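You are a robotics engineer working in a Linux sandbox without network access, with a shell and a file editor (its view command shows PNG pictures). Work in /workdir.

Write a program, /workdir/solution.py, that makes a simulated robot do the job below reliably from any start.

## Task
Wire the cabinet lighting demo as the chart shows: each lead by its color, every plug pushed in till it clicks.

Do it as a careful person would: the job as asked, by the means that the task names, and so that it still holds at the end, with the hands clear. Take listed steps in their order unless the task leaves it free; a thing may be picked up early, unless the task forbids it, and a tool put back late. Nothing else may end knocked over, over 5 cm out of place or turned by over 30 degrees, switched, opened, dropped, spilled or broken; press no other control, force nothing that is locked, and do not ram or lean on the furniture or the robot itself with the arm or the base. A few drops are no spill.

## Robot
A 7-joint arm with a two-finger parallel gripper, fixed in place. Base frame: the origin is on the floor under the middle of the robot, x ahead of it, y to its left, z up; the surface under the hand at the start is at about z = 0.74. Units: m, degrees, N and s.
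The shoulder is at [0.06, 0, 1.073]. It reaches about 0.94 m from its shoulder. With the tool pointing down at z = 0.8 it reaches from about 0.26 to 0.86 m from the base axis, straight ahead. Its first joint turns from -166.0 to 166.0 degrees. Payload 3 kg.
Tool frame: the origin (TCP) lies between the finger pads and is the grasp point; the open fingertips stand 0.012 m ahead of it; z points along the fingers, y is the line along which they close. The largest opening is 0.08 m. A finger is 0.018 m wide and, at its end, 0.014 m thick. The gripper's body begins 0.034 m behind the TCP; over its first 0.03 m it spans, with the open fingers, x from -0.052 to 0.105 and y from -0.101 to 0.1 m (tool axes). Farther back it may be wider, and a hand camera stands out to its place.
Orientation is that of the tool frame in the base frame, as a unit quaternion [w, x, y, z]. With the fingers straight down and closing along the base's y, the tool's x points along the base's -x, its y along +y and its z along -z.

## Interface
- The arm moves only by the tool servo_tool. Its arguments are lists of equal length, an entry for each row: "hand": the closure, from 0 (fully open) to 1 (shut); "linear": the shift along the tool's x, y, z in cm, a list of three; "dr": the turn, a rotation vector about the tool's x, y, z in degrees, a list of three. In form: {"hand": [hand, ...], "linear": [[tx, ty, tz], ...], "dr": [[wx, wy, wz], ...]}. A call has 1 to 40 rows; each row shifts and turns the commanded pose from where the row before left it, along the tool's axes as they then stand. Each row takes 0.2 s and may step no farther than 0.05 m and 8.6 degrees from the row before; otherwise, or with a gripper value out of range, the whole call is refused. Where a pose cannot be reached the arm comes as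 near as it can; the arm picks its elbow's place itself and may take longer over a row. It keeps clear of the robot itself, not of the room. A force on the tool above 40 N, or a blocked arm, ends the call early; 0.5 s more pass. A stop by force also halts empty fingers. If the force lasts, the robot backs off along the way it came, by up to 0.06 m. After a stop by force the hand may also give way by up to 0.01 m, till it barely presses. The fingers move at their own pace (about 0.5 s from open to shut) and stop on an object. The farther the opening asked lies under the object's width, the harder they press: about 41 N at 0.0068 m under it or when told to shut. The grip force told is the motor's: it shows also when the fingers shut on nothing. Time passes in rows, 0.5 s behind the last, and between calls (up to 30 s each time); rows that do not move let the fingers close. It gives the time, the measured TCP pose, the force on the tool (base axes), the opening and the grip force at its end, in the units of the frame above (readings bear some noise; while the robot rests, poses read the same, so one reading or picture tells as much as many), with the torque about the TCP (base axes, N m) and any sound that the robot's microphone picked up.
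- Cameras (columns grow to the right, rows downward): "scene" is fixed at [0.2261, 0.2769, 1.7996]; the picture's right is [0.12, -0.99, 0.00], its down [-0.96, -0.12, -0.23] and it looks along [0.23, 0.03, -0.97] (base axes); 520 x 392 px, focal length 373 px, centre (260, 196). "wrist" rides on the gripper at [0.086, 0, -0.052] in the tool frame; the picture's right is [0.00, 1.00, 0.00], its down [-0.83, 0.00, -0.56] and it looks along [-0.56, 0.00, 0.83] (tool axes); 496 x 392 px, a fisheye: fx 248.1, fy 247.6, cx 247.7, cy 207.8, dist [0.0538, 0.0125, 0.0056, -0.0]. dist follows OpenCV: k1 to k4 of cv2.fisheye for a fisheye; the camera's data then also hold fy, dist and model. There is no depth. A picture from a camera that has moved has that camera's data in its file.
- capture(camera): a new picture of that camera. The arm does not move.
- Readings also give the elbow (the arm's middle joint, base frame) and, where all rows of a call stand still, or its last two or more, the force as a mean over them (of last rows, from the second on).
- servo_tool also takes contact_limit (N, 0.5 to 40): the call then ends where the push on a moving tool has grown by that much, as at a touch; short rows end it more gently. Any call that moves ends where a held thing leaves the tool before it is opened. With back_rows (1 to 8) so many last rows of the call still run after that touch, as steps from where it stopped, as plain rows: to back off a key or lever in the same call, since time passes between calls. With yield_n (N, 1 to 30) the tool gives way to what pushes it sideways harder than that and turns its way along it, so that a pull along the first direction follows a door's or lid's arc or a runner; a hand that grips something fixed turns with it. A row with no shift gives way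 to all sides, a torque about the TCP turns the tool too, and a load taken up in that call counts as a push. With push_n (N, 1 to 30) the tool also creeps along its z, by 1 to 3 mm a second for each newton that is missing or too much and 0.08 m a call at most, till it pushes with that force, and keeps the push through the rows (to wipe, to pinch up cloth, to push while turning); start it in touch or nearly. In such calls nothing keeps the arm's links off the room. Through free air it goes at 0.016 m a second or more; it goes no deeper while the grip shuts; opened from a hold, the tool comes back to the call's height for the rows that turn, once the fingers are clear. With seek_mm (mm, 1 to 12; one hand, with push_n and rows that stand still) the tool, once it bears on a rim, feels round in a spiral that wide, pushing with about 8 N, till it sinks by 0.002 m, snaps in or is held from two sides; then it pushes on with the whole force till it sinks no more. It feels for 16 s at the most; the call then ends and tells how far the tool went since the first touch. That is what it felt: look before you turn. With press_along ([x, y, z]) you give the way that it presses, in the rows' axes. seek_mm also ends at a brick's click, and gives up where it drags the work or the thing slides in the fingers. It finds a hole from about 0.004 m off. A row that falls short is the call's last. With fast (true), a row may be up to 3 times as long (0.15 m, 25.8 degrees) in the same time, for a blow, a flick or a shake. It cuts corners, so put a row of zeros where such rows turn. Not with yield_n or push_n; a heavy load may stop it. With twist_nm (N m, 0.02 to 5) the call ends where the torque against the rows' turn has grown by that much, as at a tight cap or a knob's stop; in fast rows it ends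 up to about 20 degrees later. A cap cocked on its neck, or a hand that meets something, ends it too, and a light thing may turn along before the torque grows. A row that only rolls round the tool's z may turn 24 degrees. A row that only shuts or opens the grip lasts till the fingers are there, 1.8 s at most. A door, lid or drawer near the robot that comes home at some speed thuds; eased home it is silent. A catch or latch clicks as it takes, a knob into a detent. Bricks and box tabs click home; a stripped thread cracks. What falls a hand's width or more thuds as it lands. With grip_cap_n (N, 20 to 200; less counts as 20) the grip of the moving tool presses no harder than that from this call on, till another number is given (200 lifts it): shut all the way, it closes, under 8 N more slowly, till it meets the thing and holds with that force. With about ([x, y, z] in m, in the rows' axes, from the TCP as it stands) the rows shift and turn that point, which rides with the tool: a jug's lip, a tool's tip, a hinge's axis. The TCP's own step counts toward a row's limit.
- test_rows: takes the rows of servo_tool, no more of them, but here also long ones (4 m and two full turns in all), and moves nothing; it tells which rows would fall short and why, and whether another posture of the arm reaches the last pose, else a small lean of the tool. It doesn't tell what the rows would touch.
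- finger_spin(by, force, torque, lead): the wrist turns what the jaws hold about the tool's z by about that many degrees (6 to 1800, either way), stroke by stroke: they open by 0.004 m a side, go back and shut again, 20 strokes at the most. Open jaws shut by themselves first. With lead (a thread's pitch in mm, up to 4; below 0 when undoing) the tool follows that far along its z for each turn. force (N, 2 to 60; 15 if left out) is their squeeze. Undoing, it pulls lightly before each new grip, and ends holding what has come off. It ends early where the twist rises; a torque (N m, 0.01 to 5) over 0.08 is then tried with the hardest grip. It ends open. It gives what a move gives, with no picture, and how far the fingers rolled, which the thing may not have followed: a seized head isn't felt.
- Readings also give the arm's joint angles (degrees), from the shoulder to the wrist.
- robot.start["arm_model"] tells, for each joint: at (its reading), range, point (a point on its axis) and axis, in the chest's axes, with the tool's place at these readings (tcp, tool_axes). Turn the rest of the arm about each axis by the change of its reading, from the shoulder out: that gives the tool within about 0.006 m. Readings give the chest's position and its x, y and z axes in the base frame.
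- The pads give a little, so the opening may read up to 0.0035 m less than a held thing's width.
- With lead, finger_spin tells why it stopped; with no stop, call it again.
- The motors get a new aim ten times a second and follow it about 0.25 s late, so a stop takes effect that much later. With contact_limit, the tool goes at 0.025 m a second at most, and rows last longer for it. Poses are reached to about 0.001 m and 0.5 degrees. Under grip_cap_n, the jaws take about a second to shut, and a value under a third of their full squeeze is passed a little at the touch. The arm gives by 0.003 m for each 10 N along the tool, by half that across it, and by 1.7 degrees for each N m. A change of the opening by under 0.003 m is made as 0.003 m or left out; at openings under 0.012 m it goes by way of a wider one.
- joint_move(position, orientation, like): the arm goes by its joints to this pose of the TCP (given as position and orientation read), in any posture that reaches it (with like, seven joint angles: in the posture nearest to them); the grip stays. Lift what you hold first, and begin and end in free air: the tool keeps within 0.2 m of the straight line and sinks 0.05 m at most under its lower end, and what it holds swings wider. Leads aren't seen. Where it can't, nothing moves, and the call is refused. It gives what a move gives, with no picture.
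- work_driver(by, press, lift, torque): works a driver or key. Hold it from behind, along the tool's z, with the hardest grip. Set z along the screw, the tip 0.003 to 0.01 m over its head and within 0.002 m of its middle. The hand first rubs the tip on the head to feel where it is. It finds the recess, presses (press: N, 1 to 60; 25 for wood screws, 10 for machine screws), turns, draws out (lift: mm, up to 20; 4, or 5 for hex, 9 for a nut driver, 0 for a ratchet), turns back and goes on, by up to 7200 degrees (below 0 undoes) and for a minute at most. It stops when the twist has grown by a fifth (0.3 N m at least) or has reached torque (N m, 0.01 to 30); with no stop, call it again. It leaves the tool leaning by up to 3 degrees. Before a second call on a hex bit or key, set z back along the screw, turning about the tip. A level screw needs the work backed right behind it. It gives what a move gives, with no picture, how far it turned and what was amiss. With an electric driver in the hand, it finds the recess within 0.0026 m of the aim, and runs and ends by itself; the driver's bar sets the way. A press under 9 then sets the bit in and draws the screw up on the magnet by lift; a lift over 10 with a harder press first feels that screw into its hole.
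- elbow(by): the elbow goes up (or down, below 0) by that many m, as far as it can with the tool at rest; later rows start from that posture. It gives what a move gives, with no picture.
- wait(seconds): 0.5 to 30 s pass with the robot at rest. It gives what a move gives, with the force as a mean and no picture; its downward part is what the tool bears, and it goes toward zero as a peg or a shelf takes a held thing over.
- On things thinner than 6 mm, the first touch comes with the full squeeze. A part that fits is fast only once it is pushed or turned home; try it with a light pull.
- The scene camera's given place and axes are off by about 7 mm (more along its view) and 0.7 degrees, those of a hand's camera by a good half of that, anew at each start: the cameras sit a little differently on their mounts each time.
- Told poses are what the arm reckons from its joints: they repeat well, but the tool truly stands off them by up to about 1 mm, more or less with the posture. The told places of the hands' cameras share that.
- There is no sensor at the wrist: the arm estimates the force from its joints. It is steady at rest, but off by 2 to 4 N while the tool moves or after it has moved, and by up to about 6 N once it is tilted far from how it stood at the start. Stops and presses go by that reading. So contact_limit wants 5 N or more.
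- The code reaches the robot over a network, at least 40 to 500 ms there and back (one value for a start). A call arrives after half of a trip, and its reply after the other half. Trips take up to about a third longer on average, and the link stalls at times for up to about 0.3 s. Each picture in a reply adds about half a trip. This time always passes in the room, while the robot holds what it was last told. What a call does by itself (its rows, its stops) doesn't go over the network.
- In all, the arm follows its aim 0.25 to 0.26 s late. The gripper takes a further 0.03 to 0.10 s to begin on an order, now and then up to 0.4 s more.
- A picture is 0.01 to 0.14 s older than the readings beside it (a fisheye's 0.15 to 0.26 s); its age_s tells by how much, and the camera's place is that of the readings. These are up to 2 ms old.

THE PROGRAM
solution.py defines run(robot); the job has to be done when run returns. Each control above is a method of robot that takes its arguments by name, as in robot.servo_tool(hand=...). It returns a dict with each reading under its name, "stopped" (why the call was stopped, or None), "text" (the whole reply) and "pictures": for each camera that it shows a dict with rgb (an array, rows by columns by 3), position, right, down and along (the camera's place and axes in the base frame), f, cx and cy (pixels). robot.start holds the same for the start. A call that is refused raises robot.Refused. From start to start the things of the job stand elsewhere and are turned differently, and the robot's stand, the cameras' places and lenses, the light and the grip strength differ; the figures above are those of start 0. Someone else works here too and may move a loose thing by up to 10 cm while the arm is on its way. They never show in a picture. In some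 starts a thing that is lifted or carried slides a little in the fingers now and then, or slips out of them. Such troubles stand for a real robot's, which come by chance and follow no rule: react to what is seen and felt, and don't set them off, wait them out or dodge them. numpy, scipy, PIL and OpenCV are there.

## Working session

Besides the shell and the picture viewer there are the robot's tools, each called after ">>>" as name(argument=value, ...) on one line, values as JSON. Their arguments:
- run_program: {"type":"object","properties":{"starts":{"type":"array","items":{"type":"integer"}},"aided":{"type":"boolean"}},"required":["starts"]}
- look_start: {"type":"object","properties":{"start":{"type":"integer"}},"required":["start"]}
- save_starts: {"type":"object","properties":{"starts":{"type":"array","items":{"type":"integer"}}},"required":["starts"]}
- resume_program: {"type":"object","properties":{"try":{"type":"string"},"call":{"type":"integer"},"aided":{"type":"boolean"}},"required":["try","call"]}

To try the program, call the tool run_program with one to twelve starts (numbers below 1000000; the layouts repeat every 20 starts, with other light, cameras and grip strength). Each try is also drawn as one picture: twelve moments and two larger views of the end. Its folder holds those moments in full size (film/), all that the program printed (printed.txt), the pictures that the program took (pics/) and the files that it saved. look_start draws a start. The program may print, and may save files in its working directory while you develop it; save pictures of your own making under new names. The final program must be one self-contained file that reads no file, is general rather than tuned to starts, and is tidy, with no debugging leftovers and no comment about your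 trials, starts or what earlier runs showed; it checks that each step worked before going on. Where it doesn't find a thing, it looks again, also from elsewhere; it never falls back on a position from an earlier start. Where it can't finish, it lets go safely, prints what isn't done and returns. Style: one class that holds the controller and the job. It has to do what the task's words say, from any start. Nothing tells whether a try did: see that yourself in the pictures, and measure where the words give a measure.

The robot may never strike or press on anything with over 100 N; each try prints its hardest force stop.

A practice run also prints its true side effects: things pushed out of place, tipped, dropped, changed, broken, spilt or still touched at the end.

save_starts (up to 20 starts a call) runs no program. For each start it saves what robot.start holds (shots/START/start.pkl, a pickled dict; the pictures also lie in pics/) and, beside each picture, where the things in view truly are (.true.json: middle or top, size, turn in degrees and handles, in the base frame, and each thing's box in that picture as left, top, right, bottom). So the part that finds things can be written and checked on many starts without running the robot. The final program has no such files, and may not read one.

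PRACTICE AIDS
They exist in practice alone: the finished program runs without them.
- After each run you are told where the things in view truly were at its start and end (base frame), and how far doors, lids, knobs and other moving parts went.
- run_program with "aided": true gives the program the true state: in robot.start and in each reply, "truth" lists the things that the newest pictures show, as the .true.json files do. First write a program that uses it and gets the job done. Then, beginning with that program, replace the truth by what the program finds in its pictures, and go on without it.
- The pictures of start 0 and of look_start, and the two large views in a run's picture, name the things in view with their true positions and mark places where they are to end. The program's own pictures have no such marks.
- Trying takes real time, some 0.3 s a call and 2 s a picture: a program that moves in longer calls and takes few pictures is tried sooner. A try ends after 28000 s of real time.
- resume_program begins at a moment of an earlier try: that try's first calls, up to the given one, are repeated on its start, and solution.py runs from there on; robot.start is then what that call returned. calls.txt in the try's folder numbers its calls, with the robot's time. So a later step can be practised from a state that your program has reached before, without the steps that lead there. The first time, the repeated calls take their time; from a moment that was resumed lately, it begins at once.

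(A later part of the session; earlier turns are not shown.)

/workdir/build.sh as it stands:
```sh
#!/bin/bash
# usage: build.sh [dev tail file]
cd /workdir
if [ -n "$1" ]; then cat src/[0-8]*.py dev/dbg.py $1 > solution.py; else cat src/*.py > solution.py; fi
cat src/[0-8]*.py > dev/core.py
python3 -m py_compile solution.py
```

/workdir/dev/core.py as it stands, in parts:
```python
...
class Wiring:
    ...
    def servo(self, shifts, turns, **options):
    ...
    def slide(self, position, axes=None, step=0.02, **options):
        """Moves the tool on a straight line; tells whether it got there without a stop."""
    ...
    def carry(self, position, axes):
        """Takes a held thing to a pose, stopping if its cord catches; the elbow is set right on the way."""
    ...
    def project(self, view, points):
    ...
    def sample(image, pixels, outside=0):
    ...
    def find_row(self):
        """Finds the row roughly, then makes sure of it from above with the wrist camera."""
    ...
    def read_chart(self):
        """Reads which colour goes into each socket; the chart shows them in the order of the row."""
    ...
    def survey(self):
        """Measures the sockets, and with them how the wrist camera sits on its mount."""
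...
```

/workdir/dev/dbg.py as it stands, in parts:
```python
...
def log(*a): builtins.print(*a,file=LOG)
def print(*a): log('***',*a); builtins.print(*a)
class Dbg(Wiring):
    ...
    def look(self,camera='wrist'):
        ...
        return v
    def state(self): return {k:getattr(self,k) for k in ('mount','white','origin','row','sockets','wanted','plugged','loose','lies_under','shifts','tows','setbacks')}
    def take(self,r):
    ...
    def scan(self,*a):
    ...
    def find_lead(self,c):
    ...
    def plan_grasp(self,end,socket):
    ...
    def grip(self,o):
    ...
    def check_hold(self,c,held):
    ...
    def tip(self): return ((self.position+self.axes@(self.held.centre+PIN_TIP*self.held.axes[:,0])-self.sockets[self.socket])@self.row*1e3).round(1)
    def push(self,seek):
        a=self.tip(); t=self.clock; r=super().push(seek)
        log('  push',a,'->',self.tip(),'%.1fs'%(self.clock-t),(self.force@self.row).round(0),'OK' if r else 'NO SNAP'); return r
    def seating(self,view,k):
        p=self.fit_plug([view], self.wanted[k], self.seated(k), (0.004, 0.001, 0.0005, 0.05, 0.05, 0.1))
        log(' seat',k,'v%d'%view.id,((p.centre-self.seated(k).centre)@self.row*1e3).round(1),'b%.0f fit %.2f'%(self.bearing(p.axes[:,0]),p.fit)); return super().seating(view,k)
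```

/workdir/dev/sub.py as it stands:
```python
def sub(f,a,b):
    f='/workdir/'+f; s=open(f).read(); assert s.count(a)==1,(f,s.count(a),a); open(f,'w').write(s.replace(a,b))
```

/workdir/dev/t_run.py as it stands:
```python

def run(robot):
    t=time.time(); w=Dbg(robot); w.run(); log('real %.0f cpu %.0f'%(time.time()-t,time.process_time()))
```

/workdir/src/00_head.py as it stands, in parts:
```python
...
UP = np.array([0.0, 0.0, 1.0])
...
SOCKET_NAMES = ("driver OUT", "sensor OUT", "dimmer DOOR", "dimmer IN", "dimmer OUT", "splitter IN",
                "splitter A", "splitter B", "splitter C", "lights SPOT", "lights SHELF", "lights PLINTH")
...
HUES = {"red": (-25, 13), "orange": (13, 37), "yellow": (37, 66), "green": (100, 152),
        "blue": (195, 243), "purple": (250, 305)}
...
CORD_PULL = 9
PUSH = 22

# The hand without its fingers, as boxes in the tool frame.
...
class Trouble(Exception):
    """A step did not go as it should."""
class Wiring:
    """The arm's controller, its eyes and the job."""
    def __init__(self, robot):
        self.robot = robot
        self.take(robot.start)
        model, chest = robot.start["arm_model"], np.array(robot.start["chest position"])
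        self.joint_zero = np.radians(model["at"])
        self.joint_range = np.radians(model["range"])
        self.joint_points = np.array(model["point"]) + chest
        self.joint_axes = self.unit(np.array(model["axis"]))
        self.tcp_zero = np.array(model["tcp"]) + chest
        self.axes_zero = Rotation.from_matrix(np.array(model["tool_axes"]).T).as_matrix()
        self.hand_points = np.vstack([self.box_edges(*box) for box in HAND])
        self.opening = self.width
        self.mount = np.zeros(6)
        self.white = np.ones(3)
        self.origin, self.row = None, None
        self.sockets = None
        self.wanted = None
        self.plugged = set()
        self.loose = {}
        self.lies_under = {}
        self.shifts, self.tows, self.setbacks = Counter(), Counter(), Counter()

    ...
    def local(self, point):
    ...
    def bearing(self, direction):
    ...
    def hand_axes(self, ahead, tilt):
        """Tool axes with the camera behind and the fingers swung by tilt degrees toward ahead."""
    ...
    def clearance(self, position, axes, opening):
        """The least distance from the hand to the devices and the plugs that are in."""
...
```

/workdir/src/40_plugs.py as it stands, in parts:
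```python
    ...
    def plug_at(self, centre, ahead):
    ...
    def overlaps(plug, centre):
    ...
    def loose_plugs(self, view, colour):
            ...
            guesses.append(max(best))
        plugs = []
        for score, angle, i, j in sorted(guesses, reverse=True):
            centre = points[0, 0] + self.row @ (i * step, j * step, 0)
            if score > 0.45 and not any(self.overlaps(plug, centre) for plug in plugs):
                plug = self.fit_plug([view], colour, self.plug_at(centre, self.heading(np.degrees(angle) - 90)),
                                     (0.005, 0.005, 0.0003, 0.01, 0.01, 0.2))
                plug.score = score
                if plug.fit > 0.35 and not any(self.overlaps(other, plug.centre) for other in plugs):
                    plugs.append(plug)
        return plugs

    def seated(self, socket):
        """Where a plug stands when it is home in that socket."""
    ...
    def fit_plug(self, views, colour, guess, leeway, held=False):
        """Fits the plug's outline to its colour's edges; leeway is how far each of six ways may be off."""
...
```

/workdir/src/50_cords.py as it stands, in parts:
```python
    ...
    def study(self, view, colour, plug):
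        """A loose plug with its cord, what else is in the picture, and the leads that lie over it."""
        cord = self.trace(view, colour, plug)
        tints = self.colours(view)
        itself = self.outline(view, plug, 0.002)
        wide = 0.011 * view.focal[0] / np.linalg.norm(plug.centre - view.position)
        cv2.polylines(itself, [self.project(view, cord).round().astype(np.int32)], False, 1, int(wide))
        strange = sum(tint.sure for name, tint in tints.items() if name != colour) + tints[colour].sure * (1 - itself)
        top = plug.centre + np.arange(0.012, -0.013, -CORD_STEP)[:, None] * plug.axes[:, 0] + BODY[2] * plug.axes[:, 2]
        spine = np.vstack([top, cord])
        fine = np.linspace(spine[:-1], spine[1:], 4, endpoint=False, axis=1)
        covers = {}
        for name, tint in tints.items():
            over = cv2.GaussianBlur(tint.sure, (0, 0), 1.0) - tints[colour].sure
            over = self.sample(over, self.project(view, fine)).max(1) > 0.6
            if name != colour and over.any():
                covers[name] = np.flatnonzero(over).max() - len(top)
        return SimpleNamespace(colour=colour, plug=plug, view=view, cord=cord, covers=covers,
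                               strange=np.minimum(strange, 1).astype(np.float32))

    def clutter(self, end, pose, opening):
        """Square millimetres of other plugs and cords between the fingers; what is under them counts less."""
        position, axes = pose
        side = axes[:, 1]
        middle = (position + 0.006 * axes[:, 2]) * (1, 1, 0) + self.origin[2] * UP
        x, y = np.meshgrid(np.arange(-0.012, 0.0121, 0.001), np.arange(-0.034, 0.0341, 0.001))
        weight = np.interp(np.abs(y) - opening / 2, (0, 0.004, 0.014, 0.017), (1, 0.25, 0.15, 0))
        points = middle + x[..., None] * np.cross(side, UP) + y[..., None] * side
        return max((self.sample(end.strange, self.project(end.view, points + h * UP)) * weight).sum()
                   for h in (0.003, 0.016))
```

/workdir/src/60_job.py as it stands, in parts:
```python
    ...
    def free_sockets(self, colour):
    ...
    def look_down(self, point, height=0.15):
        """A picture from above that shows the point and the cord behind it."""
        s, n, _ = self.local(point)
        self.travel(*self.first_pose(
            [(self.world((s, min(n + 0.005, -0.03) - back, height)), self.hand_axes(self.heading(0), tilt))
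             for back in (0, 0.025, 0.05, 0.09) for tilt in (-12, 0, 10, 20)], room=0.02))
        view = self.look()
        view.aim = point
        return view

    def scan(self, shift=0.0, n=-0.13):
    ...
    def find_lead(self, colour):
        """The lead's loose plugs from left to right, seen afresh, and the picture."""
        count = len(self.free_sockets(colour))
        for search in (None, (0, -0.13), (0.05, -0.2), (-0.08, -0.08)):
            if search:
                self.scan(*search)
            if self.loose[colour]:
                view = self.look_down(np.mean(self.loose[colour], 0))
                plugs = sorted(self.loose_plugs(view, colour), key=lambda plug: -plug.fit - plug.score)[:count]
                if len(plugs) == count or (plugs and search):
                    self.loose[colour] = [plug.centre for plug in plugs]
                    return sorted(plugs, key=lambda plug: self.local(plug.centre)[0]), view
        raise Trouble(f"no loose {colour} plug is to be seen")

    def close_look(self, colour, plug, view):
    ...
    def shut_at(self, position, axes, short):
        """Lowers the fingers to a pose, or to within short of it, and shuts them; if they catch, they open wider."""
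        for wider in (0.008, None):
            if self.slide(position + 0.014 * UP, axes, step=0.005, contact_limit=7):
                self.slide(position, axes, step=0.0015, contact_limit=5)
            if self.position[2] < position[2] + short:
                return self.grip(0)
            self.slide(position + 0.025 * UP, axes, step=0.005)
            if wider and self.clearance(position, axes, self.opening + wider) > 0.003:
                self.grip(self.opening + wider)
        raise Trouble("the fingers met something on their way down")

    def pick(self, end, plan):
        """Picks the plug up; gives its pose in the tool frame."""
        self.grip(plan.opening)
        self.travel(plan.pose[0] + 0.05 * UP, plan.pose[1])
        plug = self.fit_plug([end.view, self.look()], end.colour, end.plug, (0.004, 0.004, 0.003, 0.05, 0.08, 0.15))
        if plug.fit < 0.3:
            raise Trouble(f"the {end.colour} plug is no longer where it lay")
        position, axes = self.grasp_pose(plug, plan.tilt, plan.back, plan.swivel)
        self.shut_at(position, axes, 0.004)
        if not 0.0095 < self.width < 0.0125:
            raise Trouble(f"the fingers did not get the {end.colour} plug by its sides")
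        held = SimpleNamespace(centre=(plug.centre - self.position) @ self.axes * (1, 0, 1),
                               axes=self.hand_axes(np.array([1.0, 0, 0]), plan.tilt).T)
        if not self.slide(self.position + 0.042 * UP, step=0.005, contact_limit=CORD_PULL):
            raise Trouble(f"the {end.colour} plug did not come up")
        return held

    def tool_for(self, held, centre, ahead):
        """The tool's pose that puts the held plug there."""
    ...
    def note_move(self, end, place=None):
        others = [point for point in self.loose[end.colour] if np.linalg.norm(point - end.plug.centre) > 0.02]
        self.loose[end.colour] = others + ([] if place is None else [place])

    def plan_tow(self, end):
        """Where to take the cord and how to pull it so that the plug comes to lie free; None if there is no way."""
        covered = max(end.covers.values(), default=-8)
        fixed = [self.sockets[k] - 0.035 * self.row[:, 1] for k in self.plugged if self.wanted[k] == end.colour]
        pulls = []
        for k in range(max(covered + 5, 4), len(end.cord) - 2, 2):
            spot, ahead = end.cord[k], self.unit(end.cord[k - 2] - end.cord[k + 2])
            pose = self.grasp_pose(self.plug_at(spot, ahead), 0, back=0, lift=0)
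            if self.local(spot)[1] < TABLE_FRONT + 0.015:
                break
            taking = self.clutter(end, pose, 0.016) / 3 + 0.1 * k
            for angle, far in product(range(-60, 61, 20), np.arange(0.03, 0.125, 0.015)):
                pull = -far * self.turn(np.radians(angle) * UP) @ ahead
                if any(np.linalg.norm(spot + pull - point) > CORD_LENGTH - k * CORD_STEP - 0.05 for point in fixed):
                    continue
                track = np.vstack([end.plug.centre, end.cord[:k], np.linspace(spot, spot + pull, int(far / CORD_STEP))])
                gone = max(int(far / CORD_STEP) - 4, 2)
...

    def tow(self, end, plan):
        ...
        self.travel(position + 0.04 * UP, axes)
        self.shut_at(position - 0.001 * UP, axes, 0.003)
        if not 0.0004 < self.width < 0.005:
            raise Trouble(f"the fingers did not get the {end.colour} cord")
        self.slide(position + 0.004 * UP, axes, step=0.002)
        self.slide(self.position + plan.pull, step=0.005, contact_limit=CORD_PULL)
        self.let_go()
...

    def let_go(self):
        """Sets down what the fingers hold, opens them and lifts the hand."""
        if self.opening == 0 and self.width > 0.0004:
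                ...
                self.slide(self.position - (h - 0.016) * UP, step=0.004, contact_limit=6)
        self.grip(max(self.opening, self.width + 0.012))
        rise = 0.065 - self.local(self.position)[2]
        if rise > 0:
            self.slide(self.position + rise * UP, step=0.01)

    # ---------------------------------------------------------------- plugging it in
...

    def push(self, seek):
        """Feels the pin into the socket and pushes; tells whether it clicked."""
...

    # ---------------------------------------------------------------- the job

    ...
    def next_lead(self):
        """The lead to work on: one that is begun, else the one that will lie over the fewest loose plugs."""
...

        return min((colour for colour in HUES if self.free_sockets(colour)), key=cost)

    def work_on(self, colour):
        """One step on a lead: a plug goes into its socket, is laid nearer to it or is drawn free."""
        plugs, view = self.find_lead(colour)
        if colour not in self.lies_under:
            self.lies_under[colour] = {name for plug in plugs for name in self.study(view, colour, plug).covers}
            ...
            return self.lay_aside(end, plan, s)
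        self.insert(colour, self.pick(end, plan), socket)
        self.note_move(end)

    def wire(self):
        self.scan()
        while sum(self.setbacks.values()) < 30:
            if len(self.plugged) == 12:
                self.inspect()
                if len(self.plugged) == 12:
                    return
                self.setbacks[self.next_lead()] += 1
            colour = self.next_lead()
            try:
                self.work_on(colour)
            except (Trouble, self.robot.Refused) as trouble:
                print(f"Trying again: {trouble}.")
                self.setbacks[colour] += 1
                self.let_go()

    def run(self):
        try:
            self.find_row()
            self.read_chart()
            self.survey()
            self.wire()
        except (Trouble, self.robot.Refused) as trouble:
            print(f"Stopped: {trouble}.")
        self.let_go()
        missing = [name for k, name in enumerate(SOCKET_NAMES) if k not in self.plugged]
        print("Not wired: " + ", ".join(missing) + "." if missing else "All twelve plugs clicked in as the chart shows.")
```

View /workdir/dev/g.png

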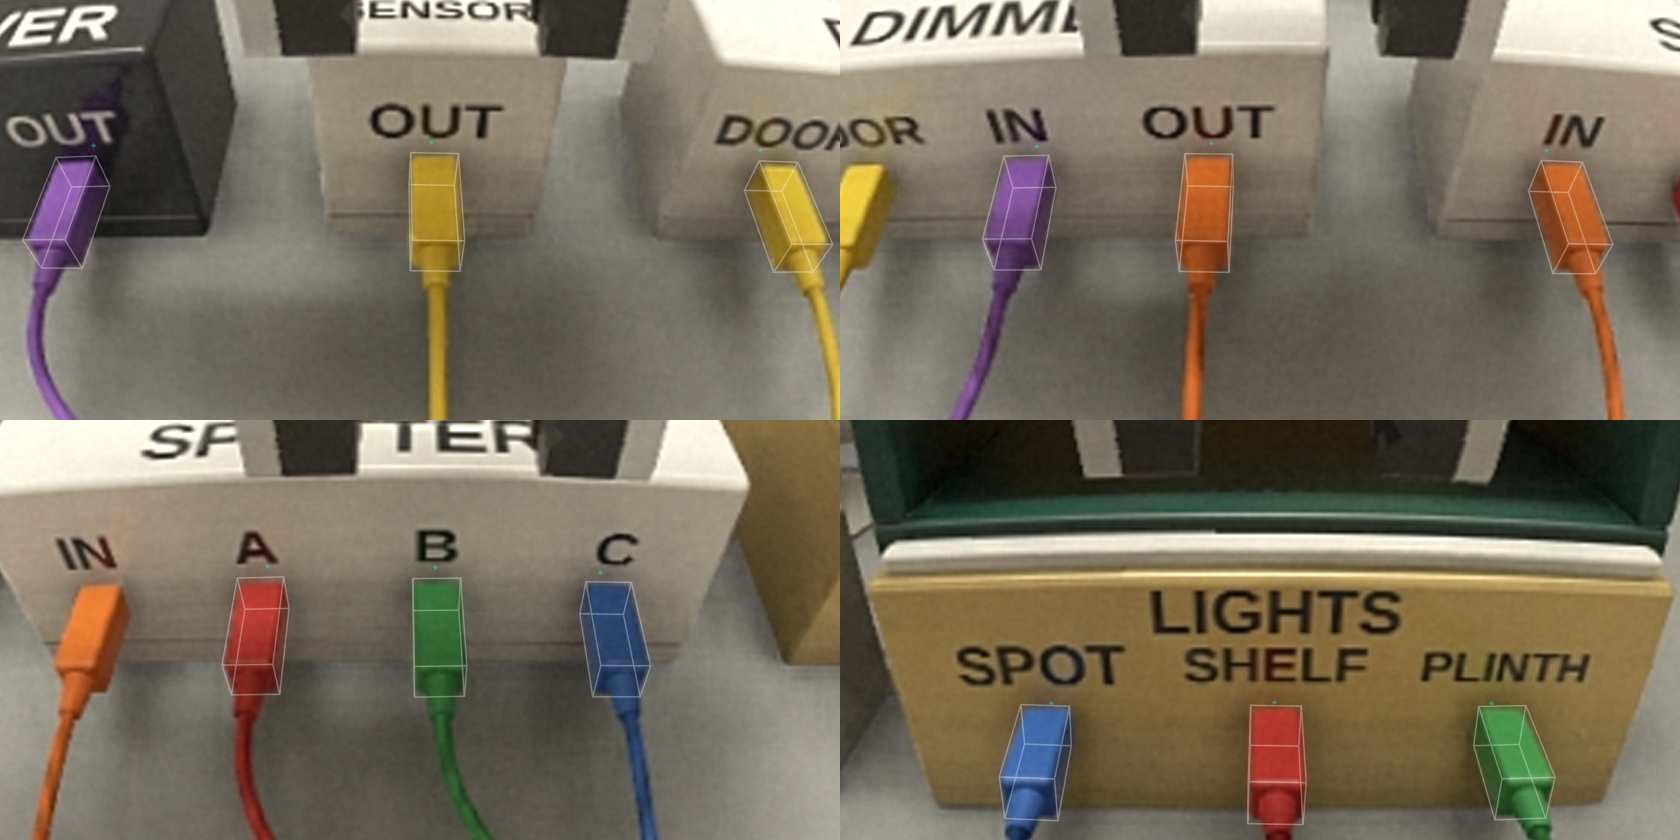

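```bash
cd /workdir && python3 - <<'EOF'
import sys; sys.path.insert(0,'dev')
from sub import sub
J='src/60_job.py'
sub('src/00_head.py','''        self.plugged = set()
        self.loose = {}
        self.lies_under = {}
''','''        self.plugged, self.doubtful = set(), set()
        self.loose = {colour: [] for colour in HUES}
        self.lies_under = {}
        self.blocked = []
''')
sub('src/00_head.py','PUSH = 22\n','PUSH, HARD_PUSH = 24, 30\n')
sub('src/40_plugs.py','''                if plug.fit > 0.35 and not any(self.overlaps(other, plug.centre) for other in plugs):
''','''                if (plug.fit > 0.35 and self.local(plug.centre)[1] < -0.005
                        and not any(self.overlaps(other, plug.centre) for other in plugs)):
''')
sub('src/50_cords.py','''        return SimpleNamespace(colour=colour, plug=plug, view=view, cord=cord, covers=covers,
                               strange=np.minimum(strange, 1).astype(np.float32))

    def clutter(self, end, pose, opening):
        """Square millimetres of other plugs and cords between the fingers; what is under them counts less."""
''','''        strange = np.minimum(strange, 1).astype(np.float32)
        disc = cv2.getStructuringElement(cv2.MORPH_ELLIPSE, (int(0.8 * wide) | 1,) * 2)
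        return SimpleNamespace(colour=colour, plug=plug, view=view, cord=cord, covers=covers, strange=strange,
                               bulky=cv2.morphologyEx(strange, cv2.MORPH_OPEN, disc))

    def clutter(self, end, pose, opening, tread=0.2):
        """Square millimetres of other plugs and cords in the fingers' way; a cord under them counts by tread."""
''')
sub('src/50_cords.py','''        weight = np.interp(np.abs(y) - opening / 2, (0, 0.004, 0.014, 0.017), (1, 0.25, 0.15, 0))
        points = middle + x[..., None] * np.cross(side, UP) + y[..., None] * side
        return max((self.sample(end.strange, self.project(end.view, points + h * UP)) * weight).sum()
                   for h in (0.003, 0.016))
''','''        footprint = np.interp(np.abs(y) - opening / 2, (0.014, 0.017), (1, 0))
        weight = footprint * np.interp(np.abs(y) - opening / 2, (0, 0.004), (1, tread))
        points = middle + x[..., None] * np.cross(side, UP) + y[..., None] * side
        low, high = (self.project(end.view, points + h * UP) for h in (0.003, 0.016))
        cords = max((self.sample(end.strange, pixels) * weight).sum() for pixels in (low, high))
        plugs = (self.sample(end.bulky, (low + high) / 2) * footprint).sum()
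        return cords + plugs + 40 * sum(np.linalg.norm(position - spot) < 0.012 for spot in self.blocked)
''')
sub(J,'''                    return sorted(plugs, key=lambda plug: self.local(plug.centre)[0]), view
''','''                    return sorted(plugs, key=lambda plug: self.local(plug.centre)[0]), view
        self.doubtful.update(self.free_sockets(colour))
''')
sub(J,'''                self.grip(self.opening + wider)
''','''                self.grip(self.opening + wider)
        self.blocked.append(position)
''')
sub(J,'''        """Picks the plug up; gives its pose in the tool frame."""''','''        """Takes hold of the plug; gives its pose in the tool frame."""''')
sub(J,'def pick(self','def grasp(self')
sub(J,'''        if not 0.0095 < self.width < 0.0125:
            raise Trouble(f"the fingers did not get the {end.colour} plug by its sides")
        held = SimpleNamespace(centre=(plug.centre - self.position) @ self.axes * (1, 0, 1),
                               axes=self.hand_axes(np.array([1.0, 0, 0]), plan.tilt).T)
''','''        if not 0.0095 < self.width < 0.0125:
            self.blocked.append(position)
            raise Trouble(f"the fingers did not get the {end.colour} plug by its sides")
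        return SimpleNamespace(centre=(plug.centre - self.position) @ self.axes * (1, 0, 1),
                               axes=self.hand_axes(np.array([1.0, 0, 0]), plan.tilt).T)

    def pick(self, end, plan):
        held = self.grasp(end, plan)
''')
sub(J,'''        self.loose[end.colour] = others + ([] if place is None else [place])
''','''        self.loose[end.colour] = others + ([] if place is None else [place])
        self.blocked = []
''')
sub(J,'0, back=0, lift=0)','0, back=0, lift=0.001)')
sub(J,'taking = self.clutter(end, pose, 0.016) / 3','taking = self.clutter(end, pose, 0.016, tread=1) / 3')
sub(J,'''        self.shut_at(position - 0.001 * UP, axes, 0.003)
        if not 0.0004 < self.width < 0.005:
            raise Trouble(f"the fingers did not get the {end.colour} cord")
        self.slide(position + 0.004 * UP, axes, step=0.002)
''','''        self.shut_at(position, axes, 0.0015)
        if not 0.0004 < self.width < 0.005:
            self.blocked.append(position)
            raise Trouble(f"the fingers did not get the {end.colour} cord")
        self.slide(position + 0.003 * UP, axes, step=0.002)
''')
sub(J,'''        """Sets down what the fingers hold, opens them and lifts the hand."""''','''        """Sets down what the fingers hold and takes the hand away."""''')
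sub(J,'''        self.grip(max(self.opening, self.width + 0.012))
        rise = 0.065 - self.local(self.position)[2]
        if rise > 0:
            self.slide(self.position + rise * UP, step=0.01)
''','''        self.withdraw()

    def withdraw(self):
        """Opens the fingers and takes the hand up, and back as far as it takes to be clear of the devices."""
        self.grip(self.opening or self.width + 0.013)
        rise = max(0.075 - self.local(self.position)[2], 0)
        for back in np.arange(0, 0.09, 0.01):
            position = self.position + self.row @ (0, -back, rise)
            if self.clearance(position, self.axes, self.opening) > 0.015:
                break
        self.slide(position, step=0.01)
''')
s=open(J).read()
a=s.index('    def push(self, seek):'); b=s.index('    # ---------------------------------------------------------------- the job')
s=s[:a]+'''    def push(self, rows, **options):
        """Pushes the held plug toward the devices; tells whether it clicked."""
        along = (self.axes.T @ self.row[:, 1]).tolist()
        reply = self.servo(np.zeros((rows, 3)), np.zeros((rows, 3)), press_along=along, **options)
        return any(sound in str(reply.get("heard")) for sound in ("snap", "click"))

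    def line_up(self, held, socket, gap):
        """The tool's pose that puts the held plug on the socket's axis, that far from home."""
        return self.tool_for(held, self.seated(socket).centre - gap * self.row[:, 1], self.row[:, 1])

    def draw_out(self):
        """Takes the held plug straight back out of its socket."""
        n = self.local(self.position)[1]
        self.slide(self.position - (n + 0.043) * self.row[:, 1], step=0.003, contact_limit=PUSH)

    def insert(self, colour, held, socket):
        """Feels the pin into the socket and pushes till it clicks; a plug that jams is drawn out and set anew."""
        self.doubtful.add(socket)
        for seek in (3, 5, 7):
            self.slide(*self.line_up(held, socket, 0.025), step=0.005, contact_limit=CORD_PULL)
            held = self.check_hold(colour, held)
            mouth, axes = self.line_up(held, socket, 0.014)
            self.slide(mouth, axes, step=0.003, contact_limit=CORD_PULL)
            clicked = self.push(3, push_n=PUSH, seek_mm=seek)
            if not clicked and (self.position - mouth) @ self.row[:, 1] > 0.007:
                clicked = self.push(10, push_n=HARD_PUSH)
            if clicked:
                self.plugged.add(socket)
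                self.doubtful.remove(socket)
                return self.withdraw()
            self.draw_out()
        raise Trouble(f"the {colour} plug did not click in {SOCKET_NAMES[socket]}")

    def seating(self, view, socket):
        """The plug that stands in a socket, with how far it is out; None if there is none."""
        home = self.seated(socket)
        plugs = [self.fit_plug([view], self.wanted[socket], self.plug_at(home.centre - out * self.row[:, 1], self.row[:, 1]),
                               (0.004, 0.001, 0.0005, 0.05, 0.05, 0.1)) for out in (0, 0.004, 0.008)]
        plug = max(plugs, key=lambda plug: plug.fit)
        plug.out = (home.centre - plug.centre) @ self.row[:, 1]
        return plug if plug.fit > 0.35 else None

    def reseat(self, colour, socket):
        """Looks whether a plug sticks in the socket without being home; if so, puts it in anew."""
        view = self.look_down(self.sockets[socket] - 0.05 * self.row[:, 1], 0.12)
        self.doubtful.remove(socket)
        plug = self.seating(view, socket)
        if plug is not None:
            end = self.study(view, colour, plug)
            plan = self.plan_grasp(end, socket)
            if plan is None:
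                raise Trouble(f"the {colour} plug can't be taken in {SOCKET_NAMES[socket]}")
            held = self.grasp(end, plan)
            self.draw_out()
            self.insert(colour, held, socket)

    def inspect(self):
        """Looks whether every plug is still home."""
        for group in np.array_split(np.arange(12), 4)[::-1 if self.local(self.position)[0] > 0.4 else 1]:
            view = self.look_down(self.sockets[group].mean(0) - 0.05 * self.row[:, 1], 0.12)
            for socket in group.tolist():
                plug = self.seating(view, socket)
                if plug is None or plug.out > 0.0012:
                    self.plugged.remove(socket)
                    self.doubtful.add(socket)
        if len(self.plugged) < 12:
            raise Trouble("a plug is no longer home")

'''+s[b:]
open(J,'w').write(s)
sub(J,'''        view = self.look()
        guess = SimpleNamespace(centre=self.position + self.axes @ held.centre''','''        view = self.look()
        if self.width < 0.009:
            raise Trouble(f"the {colour} plug slipped out of the fingers")
        guess = SimpleNamespace(centre=self.position + self.axes @ held.centre''')
sub(J,'''        return min((colour for colour in HUES if self.free_sockets(colour)), key=cost)''','''        return min((colour for colour in HUES if self.free_sockets(colour)), key=cost, default=None)''')
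sub(J,'''        plugs, view = self.find_lead(colour)
        if colour not in''','''        for socket in self.doubtful.intersection(self.free_sockets(colour)):
            return self.reseat(colour, socket)
        plugs, view = self.find_lead(colour)
        if colour not in''')
sub(J,'''        self.insert(colour, self.pick(end, plan), socket)
        self.note_move(end)
''','''        held = self.pick(end, plan)
        position, axes = self.line_up(held, socket, 0.035)
        self.carry(position + 0.018 * UP, axes)
        self.insert(colour, held, socket)
        self.note_move(end)
''')
s=open(J).read()
a=s.index('    def wire(self):')
s=s[:a]+'''    def wire(self):
        self.scan()
        while sum(self.setbacks.values()) < 30:
            colour = self.next_lead()
            try:
                if colour is None:
                    return self.inspect()
                self.work_on(colour)
            except (Trouble, self.robot.Refused) as trouble:
                print(f"Trying again: {trouble}.")
                self.setbacks[colour] += 1
                self.let_go()
        raise Trouble("there were too many setbacks")

    def run(self):
        try:
            self.find_row()
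            self.read_chart()
            self.survey()
            self.wire()
            print("All twelve plugs clicked in as the chart shows and are still home.")
        except (Trouble, self.robot.Refused) as trouble:
            missing = [name for k, name in enumerate(SOCKET_NAMES) if k not in self.plugged]
            print(f"Stopped: {trouble}. Not done: {', '.join(missing) or 'the last check'}.")
            if self.origin is not None:
                self.let_go()
'''
open(J,'w').write(s)
open('src/90_tail.py','w').write('\n\ndef run(robot):\n    Wiring(robot).run()\n')
D='dev/dbg.py'
sub(D,"'shifts','tows','setbacks')","'shifts','tows','setbacks','doubtful','blocked')")
sub(D,'''    def push(self,seek):
        a=self.tip(); t=self.clock; r=super().push(seek)
        log('  push',a,'->',self.tip(),'%.1fs'%(self.clock-t),(self.force@self.row).round(0),'OK' if r else 'NO SNAP'); return r
    def seating(self,view,k):
        p=self.fit_plug([view], self.wanted[k], self.seated(k), (0.004, 0.001, 0.0005, 0.05, 0.05, 0.1))
        log(' seat',k,'v%d'%view.id,((p.centre-self.seated(k).centre)@self.row*1e3).round(1),'b%.0f fit %.2f'%(self.bearing(p.axes[:,0]),p.fit)); return super().seating(view,k)
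''','''    def push(self,rows,**o):
        a=self.tip(); t=self.clock; r=super().push(rows,**o)
        log('  push',a,'->',self.tip(),'%.1fs'%(self.clock-t),(self.force@self.row).round(0),'OK' if r else 'NO SNAP',o); return r
    def seating(self,view,k):
        p=super().seating(view,k)
        log(' seat',k,'v%d'%view.id,*(['None'] if p is None else [((p.centre-self.seated(k).centre)@self.row*1e3).round(1),'b%.0f fit %.2f'%(self.bearing(p.axes[:,0]),p.fit)])); return p
''')
EOF
./build.sh dev/t_run.py; cd dev; python3 tr.py 011_start18:32:g 011_start1:34:g 011_start12:49:p 011_start3:23:p
```

```text
green [ 0.541 -0.159  0.006] b-11 fit 0.92 sc 0.98 40 {} 0 None 0.0 0.1 0.0
green [ 0.356 -0.162  0.006] b20 fit 0.88 sc 0.95 40 {} 48 13.3 0.0 0.1 0.1
green [ 0.439 -0.064  0.006] b14 fit 0.88 sc 0.99 37 {} 4 None 0.0 0.1 0.0
green [ 0.622 -0.1    0.006] b-7 fit 0.89 sc 0.95 34 {} 0 None 0.0 0.1 0.0
purple [ 0.186 -0.131  0.006] b0 fit 0.92 sc 0.99 40 {} 0 None 0.0 0.1 0.0
purple [ 0.338 -0.135  0.006] b-9 fit 0.86 sc 0.91 40 {} 115 3.5 0.0 0.1 0.2
purple [ 0.303 -0.009  0.006] b177 fit 0.44 sc 0.79 3 {} None None 0.0 0.4 0.0
```

View /workdir/dev/g.png

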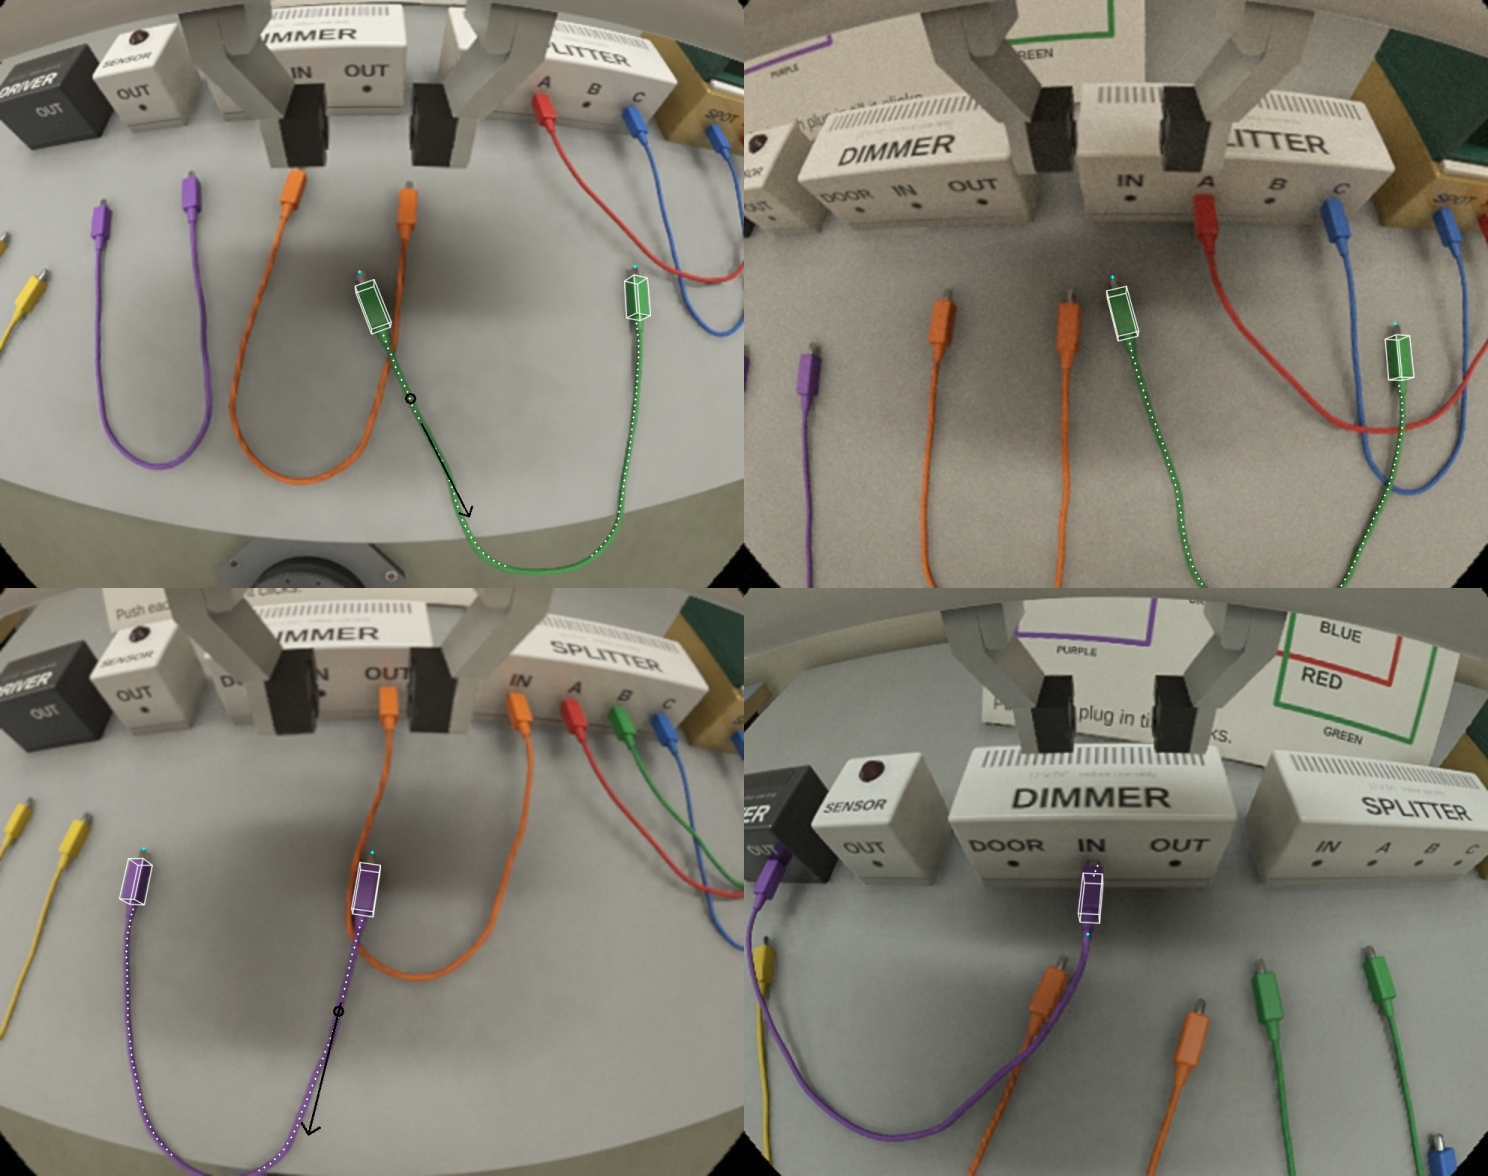

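```bash
cd /workdir && python3 - <<'EOF'
import sys; sys.path.insert(0,'dev')
from sub import sub
sub('src/50_cords.py','''        footprint = np.interp(np.abs(y) - opening / 2, (0.014, 0.017), (1, 0))
        weight = footprint * np.interp(np.abs(y) - opening / 2, (0, 0.004), (1, tread))
''','''        low_way = np.interp(np.abs(y) - opening / 2, (0, 0.004, 0.014, 0.017), (1, tread, tread, 0))
        high_way = np.interp(np.abs(y) - opening / 2, (0.017, 0.02), (1, 0))
''')
sub('src/50_cords.py','pixels) * weight)','pixels) * low_way)')
sub('src/50_cords.py','/ 2) * footprint)','/ 2) * high_way)')
sub('src/50_cords.py','np.arange(-0.034, 0.0341, 0.001)','np.arange(-0.038, 0.0381, 0.001)')
EOF
./build.sh dev/t_run.py; cd dev; python3 tr.py 011_start1:34:g 011_start1:12:roygbp | cut -c1-120
cat > sum.sh <<'EOF'
#!/usr/bin/env python3
import sys,glob,re
for d in sorted(glob.glob(f'/workdir/runs/{sys.argv[1]}_start*'),key=lambda d:int(d.split('start')[1])):
    L=open(d+'/log.txt').read().splitlines(); T='\n'.join(L)
    print('==',d.split('/')[-1],L[-1],'tows',T.count(' tow ('),'asides',T.count(' aside'),'pushes',T.count(' push'),'OK' if 'All twelve' in T else 'FAIL')
    n=0
    for i,l in enumerate(L):
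        show=False
        if 'STOP' in l and ('40 N' in l or not re.search(r'shut w|STOP',L[i+1]) ): show=True
        if re.search(r'HEARD|\*\*\*|NO SNAP',l) and 'All twelve' not in l: show=True
        if l.endswith('None') and 'tow None' not in l: show=True
        m=re.search(r'(hold|hover) v\d+ d? ?\[(.*?)\] \[(.*?)\] fit (\S+)',l)
        if m and (float(m[4])<0.45 or max(abs(float(x)) for x in m[2].split())>2.6 or abs(float(m[3].split()[1]))>(5 if m[1]=='hold' else 9)): show=True
        m=re.search(r'seat .*\[(.*?)\].*fit (\S+)',l)
        if m and (float(m[2])<0.5 or float(m[1].split()[1])<-0.5): show=True
        if show:
            n+=1
            if n<=int(sys.argv[2] if len(sys.argv)>2 else 12): print(re.sub(r' +',' ',l.replace('the force on the tool','F').replace('changed by as much as was','chg'))[:130])
    if n>12: print('  ...',n)
EOF
```

```text
green [ 0.439 -0.064  0.006] b14 fit 0.88 sc 0.99 37 {} 29 None 0.0 0.1 0.0
green [ 0.622 -0.1    0.006] b-7 fit 0.89 sc 0.95 34 {} 0 None 0.0 0.1 0.0
red [ 0.721 -0.044  0.006] b-12 fit 0.90 sc 0.99 40 {} 0 None 0.0 0.1 0.0
red [ 0.799 -0.061  0.006] b-13 fit 0.89 sc 0.91 40 {} 0 None 0.0 0.1 0.0
orange [ 0.407 -0.073  0.006] b-1 fit 0.93 sc 1.00 40 {} 18 None 0.0 0.1 0.0
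orange [ 0.328 -0.072  0.006] b-0 fit 0.93 sc 0.97 40 {} 1 None 0.0 0.1 0.0
green [ 0.437 -0.064  0.006] b4 fit 0.87 sc 0.99 40 {} 102 5.9 0.0 0.1 0.5
green [ 0.517 -0.062  0.006] b2 fit 0.87 sc 0.98 40 {} 0 None 0.0 0.1 0.0
blue [ 0.642 -0.219  0.006] b-37 fit 0.90 sc 1.00 21 {} 0 None 0.0 0.1 0.0
blue [ 0.578 -0.172  0.006] b-36 fit 0.87 sc 1.00 35 {} 0 None 0.0 0.1 0.0
purple [ 0.226 -0.113  0.006] b6 fit 0.90 sc 0.99 40 {} 0 None 0.0 0.1 0.0
```

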